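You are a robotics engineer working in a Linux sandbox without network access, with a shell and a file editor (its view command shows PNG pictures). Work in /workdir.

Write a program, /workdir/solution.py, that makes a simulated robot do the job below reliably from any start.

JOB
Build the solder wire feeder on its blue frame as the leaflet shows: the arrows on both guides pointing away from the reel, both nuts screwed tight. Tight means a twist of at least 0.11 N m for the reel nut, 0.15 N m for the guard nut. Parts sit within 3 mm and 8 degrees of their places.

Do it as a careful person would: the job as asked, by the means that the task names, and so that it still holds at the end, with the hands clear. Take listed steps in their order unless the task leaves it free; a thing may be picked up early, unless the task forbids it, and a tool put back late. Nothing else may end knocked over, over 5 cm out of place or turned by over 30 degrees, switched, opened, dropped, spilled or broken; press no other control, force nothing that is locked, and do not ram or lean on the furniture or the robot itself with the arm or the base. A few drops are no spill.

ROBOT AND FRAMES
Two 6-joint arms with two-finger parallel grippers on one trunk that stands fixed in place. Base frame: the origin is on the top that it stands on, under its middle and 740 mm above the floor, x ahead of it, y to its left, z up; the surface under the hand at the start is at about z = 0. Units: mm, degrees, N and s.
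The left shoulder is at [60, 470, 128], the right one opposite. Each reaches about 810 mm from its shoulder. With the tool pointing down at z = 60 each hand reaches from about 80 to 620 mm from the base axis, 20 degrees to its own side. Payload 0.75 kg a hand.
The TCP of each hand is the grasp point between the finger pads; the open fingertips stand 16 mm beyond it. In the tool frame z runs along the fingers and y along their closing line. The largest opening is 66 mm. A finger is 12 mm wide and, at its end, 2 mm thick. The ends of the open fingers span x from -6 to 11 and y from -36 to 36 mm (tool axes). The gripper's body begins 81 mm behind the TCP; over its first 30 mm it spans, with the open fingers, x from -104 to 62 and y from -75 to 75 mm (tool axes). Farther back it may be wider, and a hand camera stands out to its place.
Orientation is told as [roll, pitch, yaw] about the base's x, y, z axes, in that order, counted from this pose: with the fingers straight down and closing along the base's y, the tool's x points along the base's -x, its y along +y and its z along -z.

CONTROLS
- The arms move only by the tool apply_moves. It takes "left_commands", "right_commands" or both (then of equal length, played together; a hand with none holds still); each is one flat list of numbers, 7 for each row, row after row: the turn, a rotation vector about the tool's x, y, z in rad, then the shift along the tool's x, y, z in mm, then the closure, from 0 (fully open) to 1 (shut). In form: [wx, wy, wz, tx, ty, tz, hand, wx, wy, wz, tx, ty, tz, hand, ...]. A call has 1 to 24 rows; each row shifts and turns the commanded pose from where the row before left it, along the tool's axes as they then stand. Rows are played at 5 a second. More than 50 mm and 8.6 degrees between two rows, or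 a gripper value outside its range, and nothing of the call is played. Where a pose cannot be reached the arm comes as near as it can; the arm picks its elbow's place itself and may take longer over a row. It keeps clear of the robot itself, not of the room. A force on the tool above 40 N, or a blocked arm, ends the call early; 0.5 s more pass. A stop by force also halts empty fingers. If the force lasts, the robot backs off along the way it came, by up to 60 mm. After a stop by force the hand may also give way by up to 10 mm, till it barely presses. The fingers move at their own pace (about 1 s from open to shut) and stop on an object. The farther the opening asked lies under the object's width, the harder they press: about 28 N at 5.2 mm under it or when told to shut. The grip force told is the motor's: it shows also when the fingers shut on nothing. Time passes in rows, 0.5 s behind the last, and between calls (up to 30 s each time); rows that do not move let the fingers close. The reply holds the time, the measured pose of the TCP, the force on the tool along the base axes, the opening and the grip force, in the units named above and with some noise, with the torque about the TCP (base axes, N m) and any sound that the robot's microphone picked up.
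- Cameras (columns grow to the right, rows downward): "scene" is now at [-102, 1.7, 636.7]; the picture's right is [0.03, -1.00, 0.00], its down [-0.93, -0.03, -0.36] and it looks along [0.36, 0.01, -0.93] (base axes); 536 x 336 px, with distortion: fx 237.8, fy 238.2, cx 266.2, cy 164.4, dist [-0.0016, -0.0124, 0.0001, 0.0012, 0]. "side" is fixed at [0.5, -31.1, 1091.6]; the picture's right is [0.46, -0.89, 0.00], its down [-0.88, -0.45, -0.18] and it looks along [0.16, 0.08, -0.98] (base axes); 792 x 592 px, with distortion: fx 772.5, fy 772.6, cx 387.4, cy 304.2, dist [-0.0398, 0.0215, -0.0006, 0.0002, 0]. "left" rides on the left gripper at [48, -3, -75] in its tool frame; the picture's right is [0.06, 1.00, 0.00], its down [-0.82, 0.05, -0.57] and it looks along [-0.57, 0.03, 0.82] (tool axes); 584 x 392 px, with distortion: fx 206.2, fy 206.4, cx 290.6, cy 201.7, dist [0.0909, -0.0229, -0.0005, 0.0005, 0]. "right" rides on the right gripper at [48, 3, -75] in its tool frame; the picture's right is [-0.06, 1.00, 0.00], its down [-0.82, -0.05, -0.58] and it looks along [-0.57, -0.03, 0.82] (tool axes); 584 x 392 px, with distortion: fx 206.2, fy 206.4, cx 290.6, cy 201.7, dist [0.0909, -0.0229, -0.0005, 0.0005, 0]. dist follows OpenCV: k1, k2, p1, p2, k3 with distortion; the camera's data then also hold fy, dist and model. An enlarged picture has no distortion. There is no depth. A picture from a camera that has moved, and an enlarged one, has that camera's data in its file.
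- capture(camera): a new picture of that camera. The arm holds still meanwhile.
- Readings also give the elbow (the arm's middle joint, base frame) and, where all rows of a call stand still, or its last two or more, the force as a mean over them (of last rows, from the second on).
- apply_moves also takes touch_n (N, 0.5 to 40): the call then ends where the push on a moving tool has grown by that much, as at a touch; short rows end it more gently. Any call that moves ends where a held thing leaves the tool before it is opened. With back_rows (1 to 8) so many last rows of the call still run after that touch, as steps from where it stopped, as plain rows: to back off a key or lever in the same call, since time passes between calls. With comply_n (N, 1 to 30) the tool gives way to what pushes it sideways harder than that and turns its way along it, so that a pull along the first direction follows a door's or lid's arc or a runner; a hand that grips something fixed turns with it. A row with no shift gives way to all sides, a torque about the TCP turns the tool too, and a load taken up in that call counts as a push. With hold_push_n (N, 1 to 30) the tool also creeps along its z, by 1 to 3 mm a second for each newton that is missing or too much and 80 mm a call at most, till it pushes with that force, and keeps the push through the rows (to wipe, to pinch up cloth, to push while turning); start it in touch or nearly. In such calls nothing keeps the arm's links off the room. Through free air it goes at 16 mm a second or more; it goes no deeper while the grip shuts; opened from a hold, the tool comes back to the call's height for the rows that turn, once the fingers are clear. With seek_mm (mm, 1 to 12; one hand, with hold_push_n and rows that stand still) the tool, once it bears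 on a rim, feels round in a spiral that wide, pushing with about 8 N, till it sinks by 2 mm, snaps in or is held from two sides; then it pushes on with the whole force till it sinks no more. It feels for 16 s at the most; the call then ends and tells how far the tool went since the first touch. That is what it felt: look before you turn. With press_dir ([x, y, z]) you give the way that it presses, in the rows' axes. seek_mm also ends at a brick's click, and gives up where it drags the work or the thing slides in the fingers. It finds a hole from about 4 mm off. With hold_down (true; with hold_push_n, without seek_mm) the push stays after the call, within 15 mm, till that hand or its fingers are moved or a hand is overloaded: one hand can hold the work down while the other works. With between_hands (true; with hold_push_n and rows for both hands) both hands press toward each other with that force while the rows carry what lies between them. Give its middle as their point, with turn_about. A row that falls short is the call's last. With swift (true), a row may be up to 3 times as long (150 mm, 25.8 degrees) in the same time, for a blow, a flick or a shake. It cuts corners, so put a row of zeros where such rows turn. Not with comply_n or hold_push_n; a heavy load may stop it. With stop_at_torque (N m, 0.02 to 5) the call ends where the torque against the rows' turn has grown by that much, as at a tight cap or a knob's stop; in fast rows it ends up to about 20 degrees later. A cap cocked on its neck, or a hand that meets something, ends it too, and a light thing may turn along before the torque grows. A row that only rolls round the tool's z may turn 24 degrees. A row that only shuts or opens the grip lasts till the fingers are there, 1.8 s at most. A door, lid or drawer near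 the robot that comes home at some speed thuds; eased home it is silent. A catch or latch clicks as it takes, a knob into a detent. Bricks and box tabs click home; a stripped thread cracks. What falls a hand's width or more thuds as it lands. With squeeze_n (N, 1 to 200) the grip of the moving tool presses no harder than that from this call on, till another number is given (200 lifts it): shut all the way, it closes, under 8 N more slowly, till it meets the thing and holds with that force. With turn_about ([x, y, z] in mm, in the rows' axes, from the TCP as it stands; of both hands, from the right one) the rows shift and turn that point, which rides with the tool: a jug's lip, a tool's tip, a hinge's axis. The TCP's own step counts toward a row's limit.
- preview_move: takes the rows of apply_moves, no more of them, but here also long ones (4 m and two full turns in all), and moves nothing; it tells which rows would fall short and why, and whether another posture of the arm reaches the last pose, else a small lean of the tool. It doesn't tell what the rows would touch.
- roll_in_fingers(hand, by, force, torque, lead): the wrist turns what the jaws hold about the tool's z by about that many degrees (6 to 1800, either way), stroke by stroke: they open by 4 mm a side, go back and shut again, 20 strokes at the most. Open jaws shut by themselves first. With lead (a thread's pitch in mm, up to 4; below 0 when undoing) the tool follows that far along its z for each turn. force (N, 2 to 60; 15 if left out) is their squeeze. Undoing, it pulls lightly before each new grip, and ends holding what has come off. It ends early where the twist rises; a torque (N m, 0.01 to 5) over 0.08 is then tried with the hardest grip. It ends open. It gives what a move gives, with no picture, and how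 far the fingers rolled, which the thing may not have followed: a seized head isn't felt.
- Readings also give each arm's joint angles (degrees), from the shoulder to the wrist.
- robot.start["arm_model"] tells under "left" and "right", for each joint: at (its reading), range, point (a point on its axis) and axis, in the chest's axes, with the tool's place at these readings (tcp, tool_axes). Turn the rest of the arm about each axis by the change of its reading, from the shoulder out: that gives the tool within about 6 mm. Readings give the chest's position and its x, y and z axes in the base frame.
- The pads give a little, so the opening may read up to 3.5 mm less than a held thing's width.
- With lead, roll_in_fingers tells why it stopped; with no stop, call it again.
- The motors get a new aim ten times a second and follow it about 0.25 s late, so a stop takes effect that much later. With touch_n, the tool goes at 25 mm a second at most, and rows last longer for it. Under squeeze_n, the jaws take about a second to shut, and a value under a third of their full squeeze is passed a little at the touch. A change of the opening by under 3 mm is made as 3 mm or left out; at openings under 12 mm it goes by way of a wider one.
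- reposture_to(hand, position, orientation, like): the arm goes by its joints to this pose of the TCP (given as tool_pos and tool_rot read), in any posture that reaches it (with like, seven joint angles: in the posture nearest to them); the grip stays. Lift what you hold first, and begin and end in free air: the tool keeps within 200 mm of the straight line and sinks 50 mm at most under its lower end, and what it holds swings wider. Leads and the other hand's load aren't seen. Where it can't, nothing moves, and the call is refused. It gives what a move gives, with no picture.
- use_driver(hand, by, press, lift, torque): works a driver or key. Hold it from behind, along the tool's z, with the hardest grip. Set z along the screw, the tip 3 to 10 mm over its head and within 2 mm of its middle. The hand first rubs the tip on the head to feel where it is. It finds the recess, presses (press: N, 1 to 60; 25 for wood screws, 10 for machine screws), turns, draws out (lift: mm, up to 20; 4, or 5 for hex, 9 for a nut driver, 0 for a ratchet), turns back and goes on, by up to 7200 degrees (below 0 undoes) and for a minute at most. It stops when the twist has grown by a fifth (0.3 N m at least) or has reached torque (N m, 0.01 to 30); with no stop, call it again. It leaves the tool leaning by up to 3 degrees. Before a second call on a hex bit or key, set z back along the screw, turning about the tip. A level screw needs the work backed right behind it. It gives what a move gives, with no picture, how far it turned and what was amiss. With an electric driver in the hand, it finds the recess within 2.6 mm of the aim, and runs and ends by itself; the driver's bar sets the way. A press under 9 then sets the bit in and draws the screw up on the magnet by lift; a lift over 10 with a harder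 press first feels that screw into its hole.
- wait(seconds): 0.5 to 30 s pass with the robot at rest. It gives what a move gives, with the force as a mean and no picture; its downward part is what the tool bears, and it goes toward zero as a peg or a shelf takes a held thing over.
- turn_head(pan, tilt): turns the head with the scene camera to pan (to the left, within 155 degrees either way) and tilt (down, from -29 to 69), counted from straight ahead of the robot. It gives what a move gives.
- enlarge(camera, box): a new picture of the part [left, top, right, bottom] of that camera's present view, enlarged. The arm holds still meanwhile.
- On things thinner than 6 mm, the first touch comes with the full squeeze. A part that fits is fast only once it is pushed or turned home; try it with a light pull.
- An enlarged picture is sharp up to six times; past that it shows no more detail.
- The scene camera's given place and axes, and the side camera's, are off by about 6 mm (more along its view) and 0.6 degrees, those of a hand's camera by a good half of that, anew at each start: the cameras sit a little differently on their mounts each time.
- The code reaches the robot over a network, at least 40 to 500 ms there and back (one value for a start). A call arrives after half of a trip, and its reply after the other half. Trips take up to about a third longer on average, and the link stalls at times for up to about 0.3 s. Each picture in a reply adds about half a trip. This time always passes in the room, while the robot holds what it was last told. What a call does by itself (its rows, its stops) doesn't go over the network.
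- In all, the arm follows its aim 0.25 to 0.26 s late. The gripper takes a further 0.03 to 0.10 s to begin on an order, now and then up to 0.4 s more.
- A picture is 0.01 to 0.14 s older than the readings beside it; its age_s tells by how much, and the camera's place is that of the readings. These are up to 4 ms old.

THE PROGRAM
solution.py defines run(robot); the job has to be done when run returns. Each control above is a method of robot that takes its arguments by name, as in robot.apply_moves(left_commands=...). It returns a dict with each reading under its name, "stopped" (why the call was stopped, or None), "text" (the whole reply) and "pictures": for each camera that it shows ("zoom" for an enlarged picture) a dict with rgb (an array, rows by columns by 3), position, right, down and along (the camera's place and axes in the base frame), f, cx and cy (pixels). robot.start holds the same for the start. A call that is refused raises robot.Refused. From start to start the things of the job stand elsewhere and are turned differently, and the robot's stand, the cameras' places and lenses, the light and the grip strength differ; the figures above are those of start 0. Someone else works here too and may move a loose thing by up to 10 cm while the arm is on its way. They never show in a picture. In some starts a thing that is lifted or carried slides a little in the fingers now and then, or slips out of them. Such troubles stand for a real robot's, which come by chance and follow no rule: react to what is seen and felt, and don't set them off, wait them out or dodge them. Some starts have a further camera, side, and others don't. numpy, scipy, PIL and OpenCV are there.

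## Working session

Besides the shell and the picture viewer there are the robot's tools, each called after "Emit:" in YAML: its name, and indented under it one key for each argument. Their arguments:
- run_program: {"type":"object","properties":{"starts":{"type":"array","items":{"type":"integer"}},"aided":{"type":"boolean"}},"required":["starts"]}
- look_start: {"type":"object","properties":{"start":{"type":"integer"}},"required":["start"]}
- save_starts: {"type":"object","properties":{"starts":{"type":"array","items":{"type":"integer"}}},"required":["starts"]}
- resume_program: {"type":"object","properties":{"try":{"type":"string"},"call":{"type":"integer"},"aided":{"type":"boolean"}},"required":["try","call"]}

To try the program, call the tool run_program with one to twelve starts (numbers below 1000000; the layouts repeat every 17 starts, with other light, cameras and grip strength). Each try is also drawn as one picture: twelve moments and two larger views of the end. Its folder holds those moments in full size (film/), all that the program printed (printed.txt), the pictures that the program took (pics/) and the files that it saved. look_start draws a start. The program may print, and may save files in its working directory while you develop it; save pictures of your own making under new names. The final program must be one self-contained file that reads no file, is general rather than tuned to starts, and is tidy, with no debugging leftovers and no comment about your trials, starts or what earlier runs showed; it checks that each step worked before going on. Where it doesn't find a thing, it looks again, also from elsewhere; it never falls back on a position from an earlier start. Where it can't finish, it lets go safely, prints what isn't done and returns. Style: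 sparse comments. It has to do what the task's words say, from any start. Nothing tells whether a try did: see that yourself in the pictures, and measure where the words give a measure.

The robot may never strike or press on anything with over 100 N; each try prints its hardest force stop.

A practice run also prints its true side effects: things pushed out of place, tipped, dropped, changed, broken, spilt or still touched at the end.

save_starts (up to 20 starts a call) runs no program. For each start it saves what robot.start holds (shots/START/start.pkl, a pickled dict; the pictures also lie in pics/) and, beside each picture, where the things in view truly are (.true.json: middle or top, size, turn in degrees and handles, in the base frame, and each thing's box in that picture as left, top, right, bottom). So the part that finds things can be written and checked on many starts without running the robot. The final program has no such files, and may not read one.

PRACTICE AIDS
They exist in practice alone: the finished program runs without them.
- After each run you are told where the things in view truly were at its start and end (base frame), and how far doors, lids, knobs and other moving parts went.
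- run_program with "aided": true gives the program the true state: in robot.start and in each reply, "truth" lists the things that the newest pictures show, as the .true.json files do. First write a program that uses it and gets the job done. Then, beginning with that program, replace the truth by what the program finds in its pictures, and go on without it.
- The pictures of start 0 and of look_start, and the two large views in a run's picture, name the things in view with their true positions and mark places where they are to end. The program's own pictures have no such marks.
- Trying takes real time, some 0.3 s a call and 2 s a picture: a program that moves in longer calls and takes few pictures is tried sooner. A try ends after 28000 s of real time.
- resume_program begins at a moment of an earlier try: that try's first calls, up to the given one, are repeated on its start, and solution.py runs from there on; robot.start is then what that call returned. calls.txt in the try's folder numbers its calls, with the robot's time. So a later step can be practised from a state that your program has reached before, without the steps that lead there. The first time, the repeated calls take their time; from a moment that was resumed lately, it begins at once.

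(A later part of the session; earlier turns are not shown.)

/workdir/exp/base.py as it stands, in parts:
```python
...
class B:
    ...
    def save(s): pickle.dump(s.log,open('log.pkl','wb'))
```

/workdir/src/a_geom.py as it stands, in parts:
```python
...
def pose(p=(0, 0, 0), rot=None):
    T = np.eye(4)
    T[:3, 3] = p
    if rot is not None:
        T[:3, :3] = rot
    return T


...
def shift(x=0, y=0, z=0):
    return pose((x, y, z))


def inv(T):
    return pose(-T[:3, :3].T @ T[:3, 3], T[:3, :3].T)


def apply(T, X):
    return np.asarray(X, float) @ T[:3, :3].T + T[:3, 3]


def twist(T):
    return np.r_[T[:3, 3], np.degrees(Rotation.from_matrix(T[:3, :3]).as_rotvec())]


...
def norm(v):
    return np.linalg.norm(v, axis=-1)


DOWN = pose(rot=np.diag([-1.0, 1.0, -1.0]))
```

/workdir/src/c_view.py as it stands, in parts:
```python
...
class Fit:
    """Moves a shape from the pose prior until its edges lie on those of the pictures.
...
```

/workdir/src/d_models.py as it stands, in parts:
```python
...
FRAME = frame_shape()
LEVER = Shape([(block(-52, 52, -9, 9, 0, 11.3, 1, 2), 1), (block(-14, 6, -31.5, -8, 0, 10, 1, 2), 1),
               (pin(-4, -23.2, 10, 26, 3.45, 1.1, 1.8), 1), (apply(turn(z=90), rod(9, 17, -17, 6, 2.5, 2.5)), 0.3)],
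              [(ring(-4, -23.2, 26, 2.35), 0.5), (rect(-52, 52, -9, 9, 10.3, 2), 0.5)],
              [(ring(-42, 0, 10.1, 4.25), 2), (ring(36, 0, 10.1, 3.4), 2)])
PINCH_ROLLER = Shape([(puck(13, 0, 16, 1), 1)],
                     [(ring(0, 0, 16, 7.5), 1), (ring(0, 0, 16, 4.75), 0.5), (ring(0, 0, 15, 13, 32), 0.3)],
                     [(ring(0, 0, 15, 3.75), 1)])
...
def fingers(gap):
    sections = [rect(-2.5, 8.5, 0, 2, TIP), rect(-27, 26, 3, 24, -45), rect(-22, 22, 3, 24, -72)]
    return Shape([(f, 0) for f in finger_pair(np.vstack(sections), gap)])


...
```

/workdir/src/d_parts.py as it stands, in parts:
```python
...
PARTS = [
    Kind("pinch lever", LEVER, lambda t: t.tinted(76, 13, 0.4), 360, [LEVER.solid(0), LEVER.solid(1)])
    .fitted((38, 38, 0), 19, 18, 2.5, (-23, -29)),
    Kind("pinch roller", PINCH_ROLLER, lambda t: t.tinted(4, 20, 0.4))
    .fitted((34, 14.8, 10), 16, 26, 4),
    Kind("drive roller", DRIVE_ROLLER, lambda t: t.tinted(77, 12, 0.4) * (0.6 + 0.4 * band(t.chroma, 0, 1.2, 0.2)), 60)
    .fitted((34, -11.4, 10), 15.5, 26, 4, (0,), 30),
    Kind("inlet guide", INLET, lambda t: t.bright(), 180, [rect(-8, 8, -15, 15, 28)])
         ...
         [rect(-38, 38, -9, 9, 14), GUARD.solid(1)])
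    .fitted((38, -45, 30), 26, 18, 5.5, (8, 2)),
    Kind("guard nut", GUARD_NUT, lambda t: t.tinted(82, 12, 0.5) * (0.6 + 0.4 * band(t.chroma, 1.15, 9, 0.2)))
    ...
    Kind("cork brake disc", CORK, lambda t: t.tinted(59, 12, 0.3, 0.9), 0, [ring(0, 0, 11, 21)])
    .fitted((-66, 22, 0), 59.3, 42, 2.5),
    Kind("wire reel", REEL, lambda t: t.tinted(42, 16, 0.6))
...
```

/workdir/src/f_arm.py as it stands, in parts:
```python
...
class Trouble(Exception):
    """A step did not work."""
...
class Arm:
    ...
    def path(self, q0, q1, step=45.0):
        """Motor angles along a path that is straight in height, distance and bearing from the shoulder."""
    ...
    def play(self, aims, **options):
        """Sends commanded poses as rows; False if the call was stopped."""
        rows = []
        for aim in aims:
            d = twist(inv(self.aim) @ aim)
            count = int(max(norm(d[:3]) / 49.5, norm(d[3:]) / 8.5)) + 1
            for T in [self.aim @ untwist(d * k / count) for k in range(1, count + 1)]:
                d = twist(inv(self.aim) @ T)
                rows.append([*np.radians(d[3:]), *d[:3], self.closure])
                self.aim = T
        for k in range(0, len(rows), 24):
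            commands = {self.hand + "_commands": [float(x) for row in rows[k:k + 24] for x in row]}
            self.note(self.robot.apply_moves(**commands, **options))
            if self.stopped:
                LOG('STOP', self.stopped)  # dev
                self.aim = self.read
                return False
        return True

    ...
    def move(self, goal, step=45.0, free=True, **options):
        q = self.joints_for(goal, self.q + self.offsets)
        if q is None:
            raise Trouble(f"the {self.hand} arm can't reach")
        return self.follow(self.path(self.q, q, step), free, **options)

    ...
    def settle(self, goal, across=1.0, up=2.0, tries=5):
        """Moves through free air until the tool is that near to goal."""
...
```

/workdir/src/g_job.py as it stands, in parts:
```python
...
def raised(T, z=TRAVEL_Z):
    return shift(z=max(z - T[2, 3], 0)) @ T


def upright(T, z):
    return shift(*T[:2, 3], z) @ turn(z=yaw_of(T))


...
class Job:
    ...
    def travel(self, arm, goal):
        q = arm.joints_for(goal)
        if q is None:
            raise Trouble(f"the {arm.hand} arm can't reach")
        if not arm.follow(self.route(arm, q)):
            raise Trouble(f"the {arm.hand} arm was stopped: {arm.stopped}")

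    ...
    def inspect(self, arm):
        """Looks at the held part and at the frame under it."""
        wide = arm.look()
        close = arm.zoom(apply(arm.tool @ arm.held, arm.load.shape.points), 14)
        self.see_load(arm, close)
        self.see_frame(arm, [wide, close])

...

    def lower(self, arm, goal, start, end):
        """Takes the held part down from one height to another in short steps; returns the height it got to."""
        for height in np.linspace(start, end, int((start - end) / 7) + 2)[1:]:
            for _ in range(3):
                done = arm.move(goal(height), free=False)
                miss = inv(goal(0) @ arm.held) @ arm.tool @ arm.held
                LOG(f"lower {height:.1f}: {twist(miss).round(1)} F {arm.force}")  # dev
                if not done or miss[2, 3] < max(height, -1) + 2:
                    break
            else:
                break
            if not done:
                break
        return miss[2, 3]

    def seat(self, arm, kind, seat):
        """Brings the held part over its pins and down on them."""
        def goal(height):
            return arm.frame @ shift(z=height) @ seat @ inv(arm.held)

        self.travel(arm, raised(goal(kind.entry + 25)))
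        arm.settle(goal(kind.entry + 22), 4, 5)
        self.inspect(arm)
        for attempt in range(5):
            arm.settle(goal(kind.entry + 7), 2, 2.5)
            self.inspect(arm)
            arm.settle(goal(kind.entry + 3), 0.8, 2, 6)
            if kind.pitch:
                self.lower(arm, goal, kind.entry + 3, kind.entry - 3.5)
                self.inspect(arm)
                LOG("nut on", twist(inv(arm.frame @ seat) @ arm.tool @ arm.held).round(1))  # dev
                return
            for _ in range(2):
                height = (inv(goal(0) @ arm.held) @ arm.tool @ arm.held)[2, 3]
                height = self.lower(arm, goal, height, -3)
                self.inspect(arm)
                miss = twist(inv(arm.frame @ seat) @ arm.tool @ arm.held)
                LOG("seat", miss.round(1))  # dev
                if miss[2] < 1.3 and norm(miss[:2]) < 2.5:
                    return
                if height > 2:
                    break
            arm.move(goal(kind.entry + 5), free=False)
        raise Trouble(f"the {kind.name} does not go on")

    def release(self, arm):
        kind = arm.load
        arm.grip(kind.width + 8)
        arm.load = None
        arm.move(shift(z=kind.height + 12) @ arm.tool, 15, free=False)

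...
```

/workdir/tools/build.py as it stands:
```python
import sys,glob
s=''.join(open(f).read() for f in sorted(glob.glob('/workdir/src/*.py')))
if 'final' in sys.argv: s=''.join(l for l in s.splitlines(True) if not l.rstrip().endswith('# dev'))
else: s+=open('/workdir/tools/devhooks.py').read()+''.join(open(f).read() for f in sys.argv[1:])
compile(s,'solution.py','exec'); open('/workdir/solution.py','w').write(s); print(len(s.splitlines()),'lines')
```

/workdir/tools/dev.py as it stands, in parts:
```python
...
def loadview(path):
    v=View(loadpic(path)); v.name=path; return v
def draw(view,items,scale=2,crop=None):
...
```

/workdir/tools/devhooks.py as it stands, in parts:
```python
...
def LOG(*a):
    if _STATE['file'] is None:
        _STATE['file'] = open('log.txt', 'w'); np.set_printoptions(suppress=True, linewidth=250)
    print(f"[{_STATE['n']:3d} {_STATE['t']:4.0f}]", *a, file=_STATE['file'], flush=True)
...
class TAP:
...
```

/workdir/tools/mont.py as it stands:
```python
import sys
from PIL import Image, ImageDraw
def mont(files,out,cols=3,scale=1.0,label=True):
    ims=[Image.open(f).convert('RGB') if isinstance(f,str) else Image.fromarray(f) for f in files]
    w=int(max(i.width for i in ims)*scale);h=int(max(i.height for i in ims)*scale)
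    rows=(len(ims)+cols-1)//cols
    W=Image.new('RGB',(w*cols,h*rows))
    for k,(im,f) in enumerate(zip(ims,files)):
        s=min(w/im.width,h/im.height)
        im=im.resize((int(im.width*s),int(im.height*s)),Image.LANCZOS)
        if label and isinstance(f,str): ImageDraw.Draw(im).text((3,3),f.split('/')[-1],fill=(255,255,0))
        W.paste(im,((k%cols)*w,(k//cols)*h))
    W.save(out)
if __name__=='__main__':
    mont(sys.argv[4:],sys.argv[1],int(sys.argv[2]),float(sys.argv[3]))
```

View /tmp/m.png

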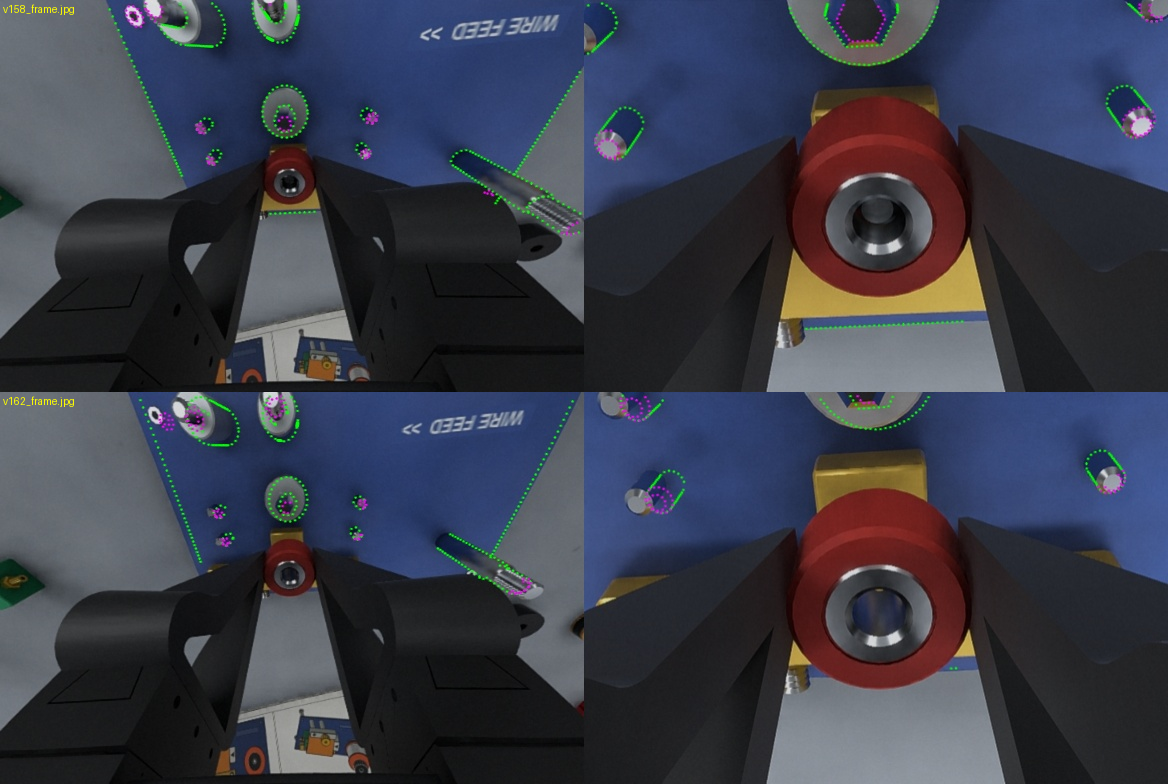

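```bash
cd /workdir && cat >> tools/dev.py <<'E'
def fits_of(run):
    out=[]
    with open(f'/workdir/runs/{run}/fits.pkl','rb') as f:
        while True:
            try: out.append(pickle.load(f))
            except EOFError: return out
def pics_of(run):
    """call number -> picture file"""
    calls=[l.split() for l in open(f'/workdir/runs/{run}/calls.txt')]
    ns=[int(c[0]) for c in calls if c[-1] in ('capture','enlarge')]
    fs=[f for f in sorted(glob.glob(f'/workdir/runs/{run}/pics/*.png'),key=lambda f:int(os.path.basename(f).split('_')[0])) if not os.path.basename(f).startswith('000')]
    assert len(ns)==len(fs),(len(ns),len(fs))
    return dict(zip(ns,fs))
def views_of(run,rec,P=None):
    P=P or pics_of(run); ns=[n for n in P if n<=rec['n']][-len(rec['poses']):]
    vs=[loadview(P[n]) for n in ns]
    for v,T in zip(vs,rec['poses']): v.read=v.pose; v.pose=T; v.tool=rec['tool']
    return vs
E
cat > /tmp/t22.py <<'E'
exec(open('/workdir/tools/dev.py').read())
R='011_start11'; F=fits_of(R)
fr=[r for r in F if r['tag']=='frame']
a,b=fr[-2],fr[-1]
vs=views_of(R,b); va=views_of(R,a)
print(twist(inv(a['poses'][0])@b['poses'][0]),twist(inv(va[0].read)@vs[0].read), twist(inv(b['poses'][0])@b['poses'][1]))
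for v in vs: print(json.load(open(v.name.replace('.png','.json'))).get('age_s'))
Image.fromarray(np.hstack([cv2.resize(draw(v,[(FRAME,a['T'][0])],1),(584,392)) for v in vs])).save('/tmp/m.png')
E
python3 /tmp/t22.py
```

```text
[  1.14   9.06 -13.6    0.23  -0.39   0.01] [  0.82   9.35 -13.39   0.23  -0.43   0.07] [0. 0. 0. 0. 0. 0.]
0.05
0.048
```

View /tmp/m.png

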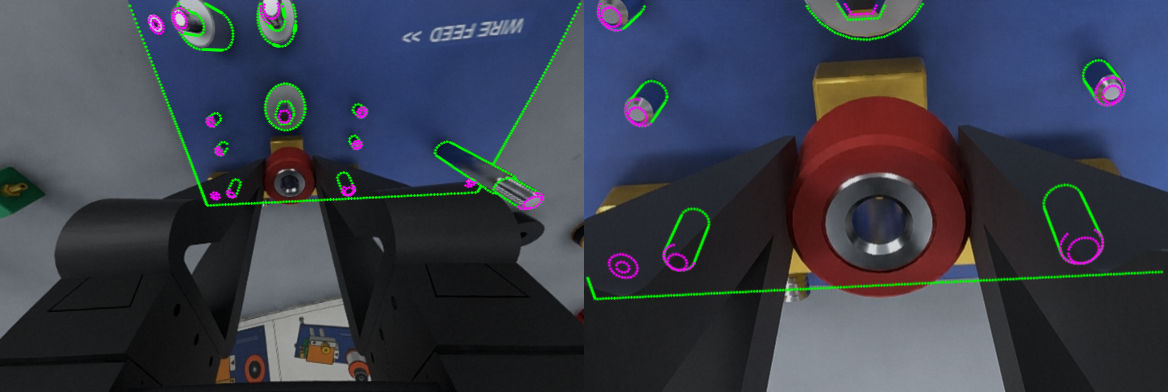

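```bash
cd /workdir && cat > /tmp/t23.py <<'E'
exec(open('/workdir/tools/dev.py').read())
R='011_start11'; F=fits_of(R)
fr=[r for r in F if r['tag']=='frame']; h=[r for r in F if r['tag']=='held'][-1]
a,b=fr[-2],fr[-1]
vs=views_of(R,b); T=a['T'][0]
oth=[(fingers(24),b['tool'],1.5),(PINCH_ROLLER,h['T'][0],.8),(LEVER,T@PARTS[0].seat,.8)]
for reach in ((2.5,),(2.5,1.2),(2.5,1.2,.5)):
    f=Fit(FRAME,vs,T,[3,3,1,.3,.3,2],others=oth,reach=reach); print(f.score,f.count,twist(inv(T)@f.pose),f.spread)
print(np.linalg.det(T[:3,:3]), T[:3,:3]@T[:3,:3].T-np.eye(3))
print([f"{np.linalg.det(r['T'][0][:3,:3])-1:.0e}" for r in fr])
E
python3 /tmp/t23.py
```

```text
0.4862918787218679 888 [-0.25 -0.23 -1.66  0.11  0.05  0.13] [0.03 0.04 0.07 0.08 0.04 0.03]
0.39213892314095494 822 [-1.49  1.05 -5.28  0.3   0.68  0.23] [0.03 0.04 0.12 0.1  0.07 0.02]
0.311175722218095 819 [ -2.86   2.64 -10.02   0.34   0.69   0.37] [0.04 0.04 0.15 0.11 0.09 0.03]
1.0026075917682167 [[ 0.  0. -0.]
 [ 0.  0. -0.]
 [-0. -0. -0.]]
['2e-15', '1e-14', '6e-15', '1e-14', '-8e-15', '2e-16', '3e-12', '9e-15', '-6e-15', '4e-15', '-1e-14', '3e-15', '2e-14', '6e-13', '2e-11', '5e-10', '3e-15', '9e-14', '3e-12', '9e-11', '3e-09', '9e-08', '3e-06', '8e-05', '3e-03', '8e-02']
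```

```bash
cd /workdir && python3 - <<'E'
p='src/a_geom.py'; s=open(p).read()
s=s.replace('''def inv(T):
    return pose(-T[:3, :3].T @ T[:3, 3], T[:3, :3].T)
''','''inv = np.linalg.inv
''').replace("\n\n\ninv = np.linalg.inv\n","").replace("DOWN = pose(","inv = np.linalg.inv\nDOWN = pose(").replace("    return pose((x, y, z))\n\ndef","    return pose((x, y, z))\n\n\ndef")
open(p,'w').write(s)
E
cat > /tmp/t24.py <<'E'
exec(open('/workdir/tools/dev.py').read())
for R in ('011_start11','011_start14','009_start14'):
  F=fits_of(R); P=pics_of(R); print(R)
  for r in [r for r in F if r['tag'] in('spot','refine','held')][:5]:
    v=views_of(R,r,P)[0]; T=r['T'][0]
    oth=[(fingers(round(r['gap'][0])),r['tool'],1.5)]
    T2=T
    for k in range(4):
        f=Fit(LEVER,[v],T2,[5,5,5,5,5,5],others=oth,reach=(2,1,.5)); T2=f.pose
    g=apply(f.pose,[-23,0,0])
    print(r['tag'],f"tool z {r['tool'][2,3]:.1f} z {T[2,3]:.1f} tilt {twist(inv(upright(T,0))@T)[3:5]} | free {f.score:.2f} z {f.pose[2,3]:.1f} at grasp {g[2]:.1f} tilt {twist(inv(upright(T,0))@f.pose)[3:5]} sd {f.spread}")
E
python3 /tmp/t24.py
```

```text
011_start11
spot tool z 153.9 z -3.8 tilt [-0.13 -0.92] | free 0.72 z -4.1 at grasp -4.7 tilt [-4.08 -1.61] sd [0.22 0.3  0.82 1.6  0.93 0.16]
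refine tool z 74.7 z -3.8 tilt [-0.49 -0.32] | free 0.58 z -3.7 at grasp -4.2 tilt [-1.96 -1.23] sd [0.09 0.05 0.21 0.27 0.22 0.05]
refine tool z 44.5 z -3.7 tilt [-0.55 -0.9 ] | free 0.56 z -3.2 at grasp -3.6 tilt [-2.75 -0.97] sd [0.11 0.06 0.22 0.36 0.22 0.06]
held tool z 36.6 z 18.5 tilt [-0.76 -0.15] | free 0.56 z 18.6 at grasp 18.6 tilt [-1.68 -0.09] sd [0.1  0.14 0.16 0.83 0.16 0.04]
held tool z 87.8 z 70.1 tilt [-0.14  0.83] | free 0.73 z 70.1 at grasp 70.5 tilt [0.01 0.84] sd [0.08 0.11 0.13 0.69 0.14 0.04]
011_start14
spot tool z 154.8 z -5.0 tilt [ 0.07 -0.89] | free 0.75 z -5.9 at grasp -6.7 tilt [-0.23 -1.98] sd [0.29 0.18 0.94 1.1  0.94 0.16]
refine tool z 70.9 z -2.6 tilt [-0.73 -0.11] | free 0.63 z -2.7 at grasp -2.8 tilt [-2.24 -0.29] sd [0.09 0.06 0.17 0.31 0.17 0.04]
refine tool z 45.8 z -1.8 tilt [-0.73  0.08] | free 0.64 z -1.4 at grasp -1.2 tilt [-3.63  0.42] sd [0.11 0.11 0.18 0.6  0.18 0.04]
held tool z 36.0 z 18.8 tilt [-1.37 -0.41] | free 0.60 z 18.8 at grasp 18.6 tilt [-1.81 -0.39] sd [0.1  0.13 0.15 0.8  0.14 0.04]
held tool z 86.3 z 69.2 tilt [-0.49  0.09] | free 0.77 z 69.2 at grasp 69.2 tilt [-0.6  0.1] sd [0.09 0.11 0.14 0.67 0.14 0.03]
009_start14
spot tool z 155.5 z -6.3 tilt [ 0.08 -0.8 ] | free 0.76 z -7.3 at grasp -8.1 tilt [-0.2 -2.1] sd [0.25 0.18 0.88 1.12 0.9  0.16]
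refine tool z 72.3 z -4.3 tilt [-0.8  -0.05] | free 0.64 z -4.3 at grasp -4.4 tilt [-1.52 -0.19] sd [0.1  0.04 0.18 0.23 0.17 0.04]
refine tool z 43.9 z -3.0 tilt [-0.82  0.1 ] | free 0.64 z -2.6 at grasp -2.5 tilt [-3.93  0.45] sd [0.11 0.11 0.18 0.65 0.18 0.04]
held tool z 35.6 z 18.4 tilt [-1.   -0.52] | free 0.64 z 18.4 at grasp 18.2 tilt [-0.37 -0.51] sd [0.1  0.15 0.14 0.89 0.14 0.03]
held tool z 88.1 z 69.7 tilt [-0.05  2.2 ] | free 0.74 z 69.8 at grasp 70.7 tilt [0.21 2.23] sd [0.1  0.11 0.14 0.67 0.14 0.04]
```

```bash
cd /workdir && python3 - <<'E'
p='src/g_job.py'; s=open(p).read()
a=s.index("    def lower(self"); b=s.index("    def release(self")
s=s[:a]+'''    def seat(self, arm, kind, seat):
        """Brings the held part over its pins and down on them."""
        def goal(height):
            return arm.frame @ shift(z=height) @ seat @ inv(arm.held)

        def miss():
            return twist(inv(arm.frame @ seat) @ arm.tool @ arm.held)

        rest = kind.entry if kind.pitch else 0
        self.travel(arm, raised(goal(kind.entry + 25)))
        arm.settle(goal(kind.entry + 22), 4, 5)
        self.inspect(arm)
        for attempt in range(5):
            arm.settle(goal(kind.entry + 8), 2, 2.5)
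            self.inspect(arm)
            arm.settle(goal(kind.entry + 3), 0.8, 2.5, 6)
            for touch in (12, 20):
                arm.move(goal(rest - 6), 6, free=False, touch_n=touch)
                LOG(f"down {miss().round(1)} F {arm.force}")  # dev
                if miss()[2] < rest + 0.8:
                    break
            self.inspect(arm)
            LOG("seat", miss().round(1))  # dev
            if miss()[2] < rest + 1.3 and norm(miss()[:2]) < 2.5:
                return
            arm.move(goal(kind.entry + 5), free=False)
        raise Trouble(f"the {kind.name} does not go on")

'''+s[b:]
open(p,'w').write(s)
p='src/d_parts.py'; s=open(p).read()
s=s.replace("19, 18, 2.5,","19, 18, 4.5,").replace("59.3, 42, 2.5","59.3, 42, 4.5").replace("16, 26, 4)","16, 26, 6)").replace("15.5, 26, 4,","15.5, 26, 6,").replace("26, 18, 5.5","26, 18, 7")
open(p,'w').write(s)
p='src/f_arm.py'; s=open(p).read()
s=s.replace("LOG('STOP', self.stopped)","LOG('STOP', self.stopped[:110])")
open(p,'w').write(s)
E
cat > tools/lg.sh <<'E'
#!/bin/bash
# lg.sh run [from-pattern] [grep -v pattern]
sed -n "/${2:-=====}/,\$p" /workdir/runs/$1/log.txt | grep -Ev "${3:-settle}" | sed 's/ sd \[[^]]*\]//; s/  */ /g; s/\[ /[/g; s/ \]/]/g; s/-0\.\([] ]\)/0\1/g; s/\.\([] ]\)/\1/g; s/ moved//; s/ n[0-9]* / /; s/ arrow 0.00//' | cut -c1-${W:-170}
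E
chmod +x tools/lg.sh; python3 tools/build.py
```

```text
1246 lines
```

Emit:
run_program:
  starts: [11,14]

```text
start 11: the program ran to its end; ended at 184 s after 157 calls; force stops 0; side effects: wf inlet is still touched; picture: runs/012_start11/film.png
truly, at the start (base frame, mm): feeder frame middle [199.0, 65.0, 46.0], turned -99.0 degrees; cork brake disc middle [367.0, 302.0, 6.0], turned 164.0 degrees; wire reel middle [133.0, 247.0, 18.0], turned 125.0 degrees; pinch lever middle [265.0, 389.0, 13.0], turned 47.0 degrees; drive roller middle [258.0, -158.0, 8.0], turned 148.0 degrees; pinch roller middle [250.0, -287.0, 8.0], turned 77.0 degrees; inlet guide middle [31.0, -235.0, 14.0], turned 45.0 degrees; outlet guide middle [205.0, -199.0, 14.0], turned 97.0 degrees; roller guard middle [391.0, -287.0, 7.0], turned 119.0 degrees; reel nut middle [340.0, 214.0, 10.0], turned -158.0 degrees; guard nut middle [41.0, -162.0, 10.0], turned -81.0 degrees; corner bracket middle [567.0, 458.0, 22.0], turned -89.0 degrees; corner bracket middle [567.0, 510.0, 22.0], turned -93.0 degrees; corner bracket middle [568.0, 404.0, 22.0], turned -92.0 degrees; spare bracket bin middle [590.0, 460.0, 35.0], turned -88.0 degrees; corner bracket middle [610.0, 462.0, 22.0], turned -85.0 degrees
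truly, at the end (base frame, mm): feeder frame middle [199.0, 65.0, 46.0], turned -99.0 degrees; cork brake disc middle [367.0, 302.0, 6.0], turned 164.0 degrees; wire reel middle [133.0, 247.0, 18.0], turned 125.0 degrees; pinch lever middle [224.0, 23.0, 45.0], turned -99.0 degrees; drive roller middle [183.0, 33.0, 50.0], turned -99.0 degrees; pinch roller middle [209.0, 29.0, 50.0], turned 36.0 degrees; inlet guide middle [31.0, -234.0, 35.0], turned 46.0 degrees; outlet guide middle [205.0, -199.0, 14.0], turned 97.0 degrees; roller guard middle [391.0, -287.0, 7.0], turned 119.0 degrees; reel nut middle [340.0, 214.0, 10.0], turned -158.0 degrees; guard nut middle [41.0, -162.0, 10.0], turned -81.0 degrees
Not done: the right arm can't reach

start 14: the program ran to its end; ended at 518 s after 335 calls; force stops 0; side effects: wf brake is still touched; picture: runs/012_start14/film.png
truly, at the start (base frame, mm): feeder frame middle [181.0, -33.0, 46.0], turned -171.0 degrees; cork brake disc middle [312.0, 277.0, 6.0], turned 151.0 degrees; wire reel middle [376.0, 65.0, 18.0], turned 56.0 degrees; pinch lever middle [59.0, 274.0, 13.0], turned -82.0 degrees; drive roller middle [246.0, -166.0, 8.0], turned -87.0 degrees; pinch roller middle [266.0, -282.0, 8.0], turned -89.0 degrees; inlet guide middle [296.0, 171.0, 14.0], turned -145.0 degrees; outlet guide middle [216.0, -242.0, 14.0], turned 113.0 degrees; roller guard middle [79.0, -310.0, 7.0], turned -137.0 degrees; reel nut middle [378.0, 200.0, 10.0], turned 169.0 degrees; guard nut middle [278.0, -382.0, 10.0], turned 109.0 degrees; corner bracket middle [567.0, 458.0, 22.0], turned -89.0 degrees; corner bracket middle [567.0, 510.0, 22.0], turned -93.0 degrees; corner bracket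 middle [568.0, 404.0, 22.0], turned -92.0 degrees; spare bracket bin middle [590.0, 460.0, 35.0], turned -88.0 degrees; corner bracket middle [610.0, 462.0, 22.0], turned -85.0 degrees
truly, at the end (base frame, mm): feeder frame middle [174.0, -32.0, 46.0], turned -173.0 degrees; cork brake disc middle [258.0, -44.0, 53.0], turned -150.0 degrees; wire reel middle [376.0, 65.0, 18.0], turned 56.0 degrees; pinch lever middle [140.0, -67.0, 45.0], turned -173.0 degrees; drive roller middle [139.0, -25.0, 50.0], turned -113.0 degrees; pinch roller middle [142.0, -51.0, 50.0], turned -128.0 degrees; inlet guide middle [179.0, -34.0, 46.0], turned -173.0 degrees; outlet guide middle [96.0, -44.0, 46.0], turned -173.0 degrees; roller guard middle [135.0, -26.0, 68.0], turned -173.0 degrees; reel nut middle [378.0, 200.0, 10.0], turned 169.0 degrees; guard nut middle [135.0, 8.0, 88.0], turned -128.0 degrees; leaflet middle [567.0, -35.0, 133.0], turned -95.0 degrees
Not done: the frame is not in sight
```

```bash
cd /workdir && W=420 tools/lg.sh 012_start14 ===== 'settle|refine|spot|STOP'
```

```text
[54 77] ===== pinch lever
[56 77] plan left cost 14.3 q6 [10, -92]
[64 86] down [-1.4 0.6 1.2 -0.2 0.1 -0.2] F [-0.9 -0.2 0.9] z 18.1
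[65 87] down [-2 -1 0.1 0.3 -0.4 -0.1] F [-0.5 -3.3 -1.3] z 19.2
[66 87] down [-2.1 -1 -0.4 0.3 -0.5 -0.1] F [-1.5 -2.9 -1.3] z 19.7
[67 89] gripped gap 16.9 of 18, [-1 -2.5 0.3]
[69 90] held 0.62 [0.6 -0.7 -0.1 0.2 0 -0.3] gap 16.9
[74 96] held 0.77 [0 -0.1 -0.2 -0.2 0.2 0.1] gap 16.9
[74 96] frame 0.56 [-0.1 -0.2 -0.3 0.1 0.3 0]
[77 97] held 0.77 [0 0 0 -0.2 0 0] gap 16.9
[77 97] frame 0.55 [-0.2 0 -0.1 0 -0.1 0]
[81 103] down [-1.6 -1.1 -0.4 -0.3 0 0.3] F [0.8 -2.5 0.6]
[83 103] held 0.73 [0 -0.1 -0.3 -0.3 0.2 -0.1] gap 16.9
[83 103] frame 0.58 [-0.4 -0.1 0.3 0 0 0.2]
[83 103] seat [-1.1 -1.1 -0.6 0 0.3 0.2]
[87 105] frame 0.55 [0.5 0.4 0 0.1 0.1 -0.2]
[87 105] check pinch lever 0.74 [0 0.1 -0.5 -1.1 0.3 0.3]
[87 105] ===== pinch roller
[91 112] plan right cost 11.7 q6 [-96, -25]
[99 121] down [-0.3 -0.7 -0.8 0.1 0 -0.1] F [-0.2 0.9 1.3] z 24.2
[100 122] gripped gap 24.4 of 26, [-1.6 -0.6 6.1]
[102 123] held 0.84 [-0.2 0 -0.6 0.1 -0.1 0] gap 24.4
[106 127] held 0.80 [0.1 0 0 0 0 0] gap 24.3
[106 127] frame 0.64 [-0.1 0.1 -0.1 0.2 -0.1 -0.1]
[109 128] held 0.80 [0 0 0 0 0 0] gap 24.3
[109 128] frame 0.65 [0 -0.3 0.1 0 0 0]
[111 130] down [-1.1 0 12.3 0 0 0.1] F [-0.1 -1.6 -0.2]
[112 132] down [-0.1 -0.6 2.7 0.1 0 -0.3] F [0.8 -2.2 4.5]
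[114 132] held 0.75 [-0.4 0 -0.1 -0.1 2.2 0] gap 24.3
[114 132] frame 0.67 [0.1 0.3 -0.1 0.1 0 0]
[114 132] seat [-0.3 -0.7 3 0.2 2.2 -0.3]
[121 136] held 0.79 [0 0 0 0 0 0] gap 24.3
[121 136] frame 0.63 [-0.1 0 -0.1 -0.1 0.1 0]
[123 139] down [-1.9 -0.1 7.1 0 0.2 0] F [1.9 2.8 -3.1]
[124 140] down [-0.1 -0.2 0.5 -0.2 -0.5 0.6] F [1.1 0.2 1.7]
[126 140] held 0.76 [0 0 0 0 0.1 0] gap 24.3
[126 140] frame 0.68 [-0.2 -0.1 0 0 -0.1 0]
[126 140] seat [-0.2 0.1 0.4 -0.3 -0.4 0.6]
[130 142] frame 0.66 [0.4 0.1 0.3 0 0.1 0.1]
[130 142] check pinch roller 0.76 [0.3 0.1 0.1 0.3 -0.1 0]
[130 142] ===== drive roller
[132 142] plan right cost 11.3 q6 [-84, -24]
[141 151] down [0.2 -0.4 0.8 -0.1 -0.1 0.2] F [0.5 -0.2 0.7] z 19.9
[142 153] gripped gap 25.1 of 26, [-0.5 -0.7 2.5]
[144 153] held 0.71 [0.1 -0.1 -1.1 -0.1 0.1 2.8] gap 25.1
[148 157] held 0.68 [0.1 0 0 -0.1 0.2 0.8] gap 25.1
[148 157] frame 0.65 [0 -0.1 -0.6 0.1 -0.1 0]
[151 158] held 0.74 [0 0 0 0.1 -0.1 0.2] gap 25.1
[151 158] frame 0.66 [-0.1 -0.1 0.2 0.1 -0.1 0]
[153 161] down [0.6 -0.1 -1.9 0 -0.2 0.1] F [0.1 -1.2 9.9]
[155 161] held 0.72 [-0.1 0 0.1 0 0 0.3] gap 25.1
[155 161] frame 0.65 [-0.3 0.2 0.3 -0.1 0.1 0]
[155 161] seat [0.7 0.3 -2.2 0 -0.1 -0.2]
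[159 163] frame 0.61 [0.3 -0.2 -0.1 0.1 0.1 0]
[159 163] check drive roller 0.66 [0.3 -1.8 -3 -1.5 0 -0.6]
[159 163] ===== inlet guide
[162 168] plan left cost 11.9 q6 [87, 85]
[171 176] down [-0.5 -0.1 -0.5 0.2 0 -0.1] F [0.3 0 2.5] z 32.4
[172 177] gripped gap 29.2 of 30, [-1.3 1.3 1.8]
[174 178] held 0.67 [-0.7 -0.7 -1.5 -0.1 0.1 -0.3] gap 29.2
[178 182] held 0.81 [0.1 0 -0.1 0 0 0] gap 29.2
[178 182] frame 0.57 [-0.9 -0.4 0.4 -0.2 -0.2 0.4]
[181 183] held 0.83 [0 0 0 0 0 0] gap 29.2
[181 183] frame 0.56 [-0.2 -0.1 -0.1 0.1 -0.1 0]
[183 186] down [0.1 0.7 1 0.1 -0.1 -0.1] F [-0.2 -0.2 0.4]
[184 187] down [-0.1 0.8 1 0.2 -0.1 -0.1] F [-1.9 5.1 13]
[186 187] held 0.81 [0 0 -0.1 -0.3 0 0] gap 29.2
[186 187] frame 0.54 [-0.5 0 0.1 0.1 0 -0.1]
[186 187] seat [0.3 0.7 1 -0.2 -0.1 0]
[190 190] frame 0.57 [0.8 0.3 0.1 0 0.1 0]
[190 190] check inlet guide 0.85 [0.2 0.1 1 -0.2 -0.1 -0.1]
[190 190] ===== outlet guide
[193 195] plan right cost 11.8 q6 [118, 71]
[202 203] down [0.4 0 0.2 0.1 -0.1 -0.2] F [0.6 0.6 0.8] z 30.0
[203 204] gripped gap 29.2 of 30, [0.6 0.4 5.2]
[205 205] held 0.76 [-0.1 0 -0.3 -0.2 0 -0.1] gap 29.2
[209 210] held 0.72 [0.2 0 -0.2 0.2 0 0.1] gap 29.2
[209 210] frame 0.61 [-0.1 0.3 -0.4 -0.2 -0.2 0]
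[212 211] held 0.75 [0.1 0 -0.3 0 -0.2 -0.1] gap 29.2
[212 211] frame 0.63 [-0.3 0.2 -0.2 -0.2 -0.1 0]
[214 214] down [0.3 0.8 0.4 -0.2 0 0] F [0.4 -0.6 -1.5]
[216 214] held 0.76 [-0.1 0.1 0 0.3 0 0] gap 29.2
[216 214] frame 0.70 [-0.2 0 0.3 0 0.2 0]
[216 214] seat [0.4 0.9 0.3 0.1 -0.2 0.1]
[220 216] frame 0.61 [0.1 0 -0.3 0.1 0 0]
[220 216] check outlet guide 0.72 [0.6 0.8 1 0.2 -0.1 0]
[220 216] ===== roller guard
[222 216] plan right cost 9.7 q6 [46, 68]
[230 225] down [0 -0.4 0.8 0 -0.3 -0.1] F [1.3 0.9 2.6] z 22.6
[231 226] gripped gap 17.6 of 18, [1.4 0.3 4.2]
[233 227] held 0.58 [-0.5 -0.4 0.4 -0.1 -1 0.3] gap 17.6
[238 232] held 0.66 [0.2 0.3 -0.8 -0.4 0.6 -0.3] gap 17.6
[238 232] frame 0.73 [0.7 -0.4 0.1 -0.1 -0.1 0.1]
[241 233] held 0.68 [0 0 0 0 0 0] gap 17.6
[241 233] frame 0.70 [-0.4 0.1 -0.2 -0.2 0 0]
[244 237] down [-0.3 -0.2 -0.1 -0.5 -0.3 -0.3] F [-1 -1.1 11.1]
[246 237] held 0.67 [-0.1 -0.1 0 0 0 0.2] gap 17.6
[246 237] frame 0.74 [-0.3 0.4 0.2 0.3 0.1 -0.1]
[246 237] seat [-0.1 -0.3 0 -0.8 -0.4 -0.4]
[250 239] frame 0.73 [0.5 -0.6 0.2 -0.1 0 0.1]
[250 239] check roller guard 0.64 [0.5 -0.1 1.1 -1.9 -2.3 0.3]
[250 239] ===== guard nut
[252 239] plan right cost 7.2 q6 [-29, -52]
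[260 248] down [0.3 0.3 0.1 0 0.1 0] F [0.3 1 1.4] z 25.1
[261 249] gripped gap 24.9 of 25.4, [1 0.2 3.6]
[263 250] held 0.64 [-1.5 -0.1 0 -0.3 -0.2 0] gap 24.9
[267 255] held 0.70 [0 0 -0.1 -0.1 0 0] gap 24.9
[267 255] frame 0.75 [0.1 0 -0.1 -0.2 -0.4 0]
[271 257] held 0.70 [0 0 0 -0.1 0 0] gap 24.9
[271 257] frame 0.75 [-0.1 -0.1 0 -0.1 0 0]
[273 259] down [0.5 0.3 4.3 -0.1 0.1 0] F [-0.7 0.3 5.5]
[275 259] held 0.70 [-0.3 -0.1 0 0 0.7 0] gap 24.8
[275 259] frame 0.73 [0 0.2 0 0.1 0.2 -0.1]
[275 259] seat [0.6 0.1 4.6 0 0.6 0]
[276 319] roll time_s: 318.9 | left_tool_pos: [230.5, 477.8, 305.3] | left_tool_rot: [-0.2, 0.0, 1.8] | left_contact_force: [-0.6, 0.8, 0.8] | left_mean force: [0.1, 0.1, 0.03] | left_torque: [-0.02, 0.02, -0.01] | left_finger_gap: 38.2 | left_finger_force: 0.0 | left_joint angles: [-2.9, -33.2, 0.0, 105.1, 0.3, 108.2, -1.0] | left [('stopped', None), ('time_s', 318.9), ('fingers rolled', 620.0), ('strokes', 8), ('pi
[276 319] tool [0.4 0.6 31.2 0.9 -1.1 103.2] [82 28 74 -3 78 146] 39.4
[278 319] frame 0.60 [-0.1 0.4 0.3 0 0 0]
[278 319] check guard nut 0.65 [0.5 -0.1 3.7 -0.2 -0.9 0]
[279 386] roll time_s: 385.6 | left_tool_pos: [230.5, 477.8, 305.3] | left_tool_rot: [-0.2, 0.0, 1.8] | left_contact_force: [-1.4, 0.0, 0.1] | left_mean force: [0.03, -0.25, 0.1] | left_torque: [0.01, 0.0, -0.06] | left_finger_gap: 38.2 | left_finger_force: 0.1 | left_joint angles: [-2.9, -33.2, 0.0, 105.1, 0.3, 108.2, -1.0] | left [('stopped', None), ('time_s', 385.6), ('fingers rolled', 730.0), ('strokes', 5), ('pi
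[279 386] tool [0.9 -1.1 21 0.9 -1.2 87.3] [82 29 74 -3 77 162] 65.8
[281 386] frame 0.65 [0.3 0.7 -0.2 0.1 0.4 0.5]
[281 386] check guard nut 0.65 [0 0 2.1 -0.3 -0.5 0]
[282 447] roll time_s: 446.6 | left_tool_pos: [230.5, 477.8, 305.3] | left_tool_rot: [-0.2, 0.0, 1.8] | left_contact_force: [0.3, 0.1, -0.3] | left_mean force: [0.14, -0.27, 0.13] | left_torque: [0.05, 0.02, 0.03] | left_finger_gap: 38.2 | left_finger_force: 0.1 | left_joint angles: [-2.9, -33.2, 0.0, 105.1, 0.3, 108.2, -1.0] | lef [('stopped', 'the twist at the wrist rose to the torque asked for'), ('time_s', 446.6)
[282 447] tool [-0.7 -1.2 14.9 -0.6 -2.5 154.8] [82 29 75 -3 77 93] 66.0
[284 447] frame 0.66 [6.2 -2.6 0 0 -0.2 -2.4]
[284 447] check guard nut 0.64 [-0.3 0 1.7 0 -0.4 0]
[285 473] roll time_s: 473.0 | left_tool_pos: [230.5, 477.8, 305.3] | left_tool_rot: [-0.2, 0.0, 1.8] | left_contact_force: [0.9, 0.1, -0.5] | left_mean force: [0.03, -0.07, -0.1] | left_torque: [0.02, 0.0, 0.0] | left_finger_gap: 38.2 | left_finger_force: 0.2 | left_joint angles: [-2.9, -33.2, 0.0, 105.1, 0.3, 108.2, -1.0] | left_ [('stopped', 'the twist at the wrist rose to the torque asked for'), ('time_s', 473.0)
[285 473] tool [-4.4 1.2 14 -0.1 -1.9 155.2] [82 29 75 -3 76 96] 57.0
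[287 473] frame 0.66 [-0.1 0.3 0 0 0 -0.2]
[287 473] check guard nut 0.64 [-0.3 0.1 1.6 0.2 -0.3 0]
[291 476] frame 0.72 [0.6 -0.4 -0.1 -0.1 0 0.1]
[291 476] check guard nut 0.59 [-0.1 0 2 0.7 -0.6 0]
[291 476] ===== cork brake disc
[294 481] plan left cost 8.8 q6 [9, 50]
[304 489] down [-0.6 0.2 -0.3 0 -0.2 -0.1] F [0 -0.7 1.5] z 24.2
[305 490] gripped gap 41.2 of 42, [0.4 0.3 2.8]
[307 491] held 0.70 [-0.4 -0.7 -1.7 0.1 -1.9 0] gap 41.2
[311 495] held 0.74 [0 0 0.1 -0.1 -0.2 0] gap 41.2
[311 495] frame 0.42 [0.7 -1.2 0.7 0 -0.4 -2.4]
[314 496] held 0.76 [0 0 0 0 -0.1 0] gap 41.2
[314 496] frame 0.47 [-0.1 0.1 0.1 0 -0.1 0]
[316 501] down [8.5 5.1 14.6 -0.9 -1.1 1.1] F [-0.8 2.3 0.6]
[317 503] down [9.1 5.5 14.3 -1.3 -1.5 1] F [3.9 -1.8 14.9]
[319 503] held 0.10 [2.1 -1.4 -2.4 0.9 -0.8 0] gap 40.0
[319 503] frame 0.38 [-0.9 0.1 0 0 0 0.2]
[319 503] seat [6.6 3.3 16.7 -2.2 -2.4 0.8]
[325 508] held 0.09 [-2.3 1.1 6 -0.7 2.4 0] gap 40.0
[325 508] frame 0.48 [1 -0.9 0.2 0 0 -0.1]
[332 514] down [0.9 2.1 64.3 -0.2 -0.5 0.2] F [-3.8 8.6 -2.1]
[333 518] down [9.8 4.7 10.4 -0.6 -1.4 0.9] F [4.3 -0.3 14.9]
[335 518] held 0.13 [-2.4 1 2.4 -0.6 6 0] gap 40.0
[335 518] frame 0.30 [-1 2.2 -2.1 -0.6 0.3 -0.9]
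```

```bash
cd /workdir/runs/012_start14 && head -c 700 ../../shots/0/pics/000_scene.true.json; python3 ../../tools/mont.py /tmp/m.png 3 0.8 v155_held.jpg v159_check.jpg v190_check.jpg v250_check.jpg v275_held.jpg v287_check.jpg; python3 ../../tools/mont.py /tmp/m2.png 1 0.9 v314_frame.jpg v319_frame.jpg
```

```text
{"time_s": 0.0, "things": [{"name": "feeder frame", "centre": [161.0, 27.0, 46.0], "size": [204.0, 116.0, 91.0], "yaw": -93.0, "tilt": 0, "foot_top_z": [0.0, 91.0], "box": [219, 130, 297, 177]}, {"name": "cork brake disc", "centre": [319.0, 338.0, 6.0], "size": [42.0, 42.0, 11.0], "yaw": 90.0, "tilt": 0, "foot_top_z": [0.0, 11.0], "box": [154, 98, 169, 112]}, {"name": "wire reel", "centre": [107.0, 189.0, 18.0], "size": [54.0, 54.0, 36.0], "yaw": 138.0, "tilt": 0, "foot_top_z": [0.0, 36.0], "box": [187, 158, 210, 181]}, {"name": "pinch lever", "centre": [212.0, 419.0, 13.0], "size": [104.0, 49.0, 26.0], "yaw": 114.0, "tilt": 0, "foot_top_z": [0.0, 26.0], "box": [107, 127, 146, 146]}, {"name"
```

View /tmp/m.png

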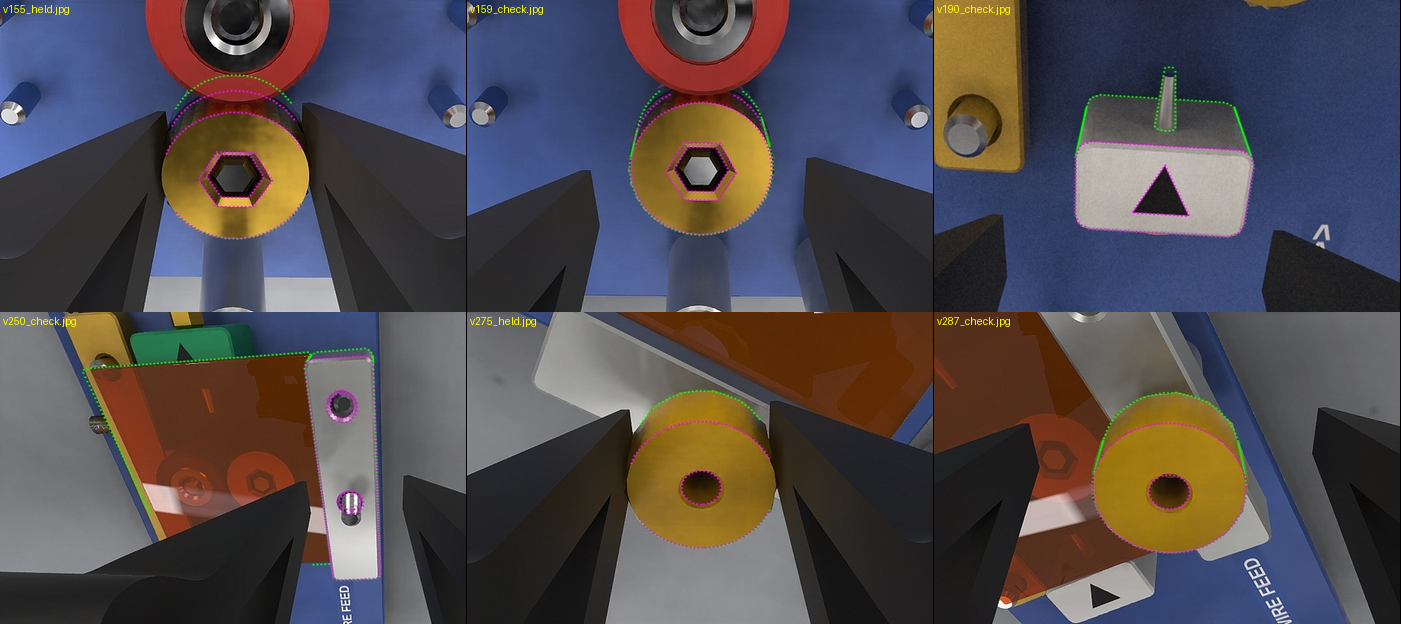

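View /tmp/m2.png

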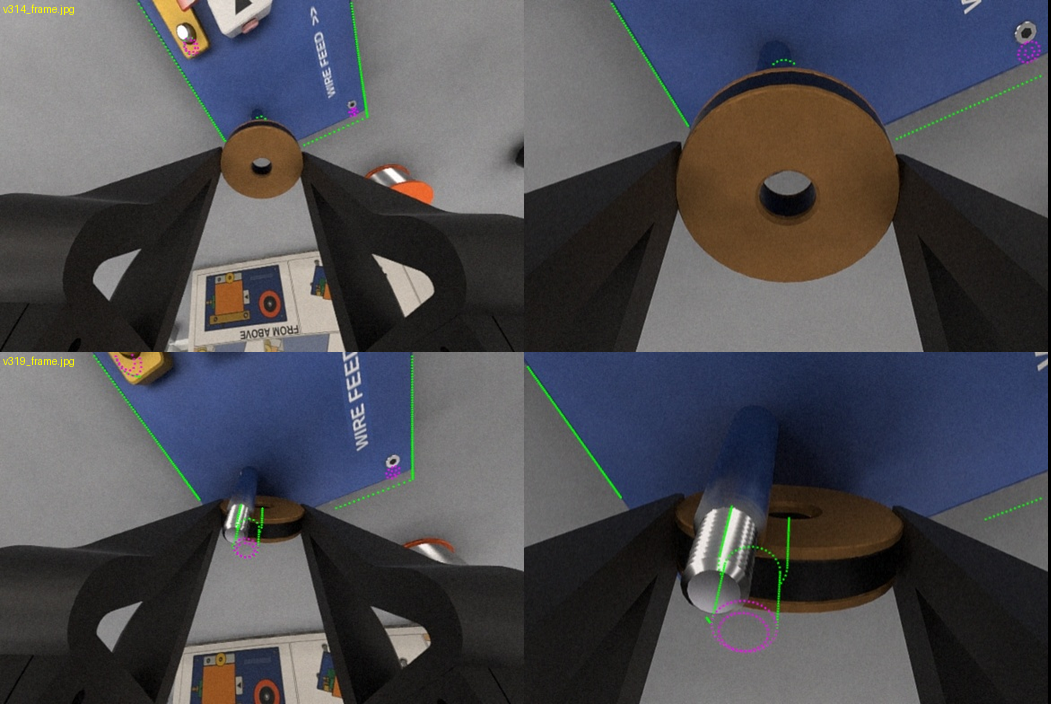

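```bash
cd /workdir && cat > exp/screw1.py <<'E'

def run(robot):
    robot = TAP(robot)
    H = "right"
    def state(r, tag):
        LOG(tag, "q6", r[H + "_joint angles"][6], "pos", r[H + "_tool_pos"], "F", r[H + "_contact_force"], "T", r[H + "_torque"], "gap", r[H + "_finger_gap"], r[H + "_finger_force"], (r["stopped"] or "")[:90], [v for k, v in r.items() if "sound" in k or "heard" in k])
        return r[H + "_joint angles"][6]
    def truth():
        r = robot.capture(camera=H)
        LOG("   ", [(t["name"], t["centre"], t["foot_top_z"], t["yaw"], t["tilt"], [v for k, v in t.items() if k not in ("name", "centre", "foot_top_z", "yaw", "tilt", "size", "box")]) for t in r["truth"] if t["name"] in ("guard nut", "feeder frame", "roller guard")])
    def roll(deg, g, tz=0.0, **k):
        n = int(abs(deg) / 23.5) + 1
        return robot.apply_moves(**{H + "_commands": [0, 0, np.radians(deg / n), 0, 0, tz / n if 0 else 0, g] * n}, **k)
    def grip(g):
        return robot.apply_moves(**{H + "_commands": [0, 0, 0, 0, 0, 0, g]})
    q6 = state(grip(1.0), "start"); truth()
    for k in range(9):
        r = roll(150 - q6, 1.0, stop_at_torque=0.2); q6 = state(r, "fwd"); stop = r["stopped"]
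        if k == 0: LOG(r["text"])
        state(grip(0.45), "open"); truth()
        q6 = state(roll(-150 - q6, 0.45), "back")
        state(grip(1.0), "shut")
E
python3 tools/build.py exp/screw1.py
```

```text
1268 lines
```

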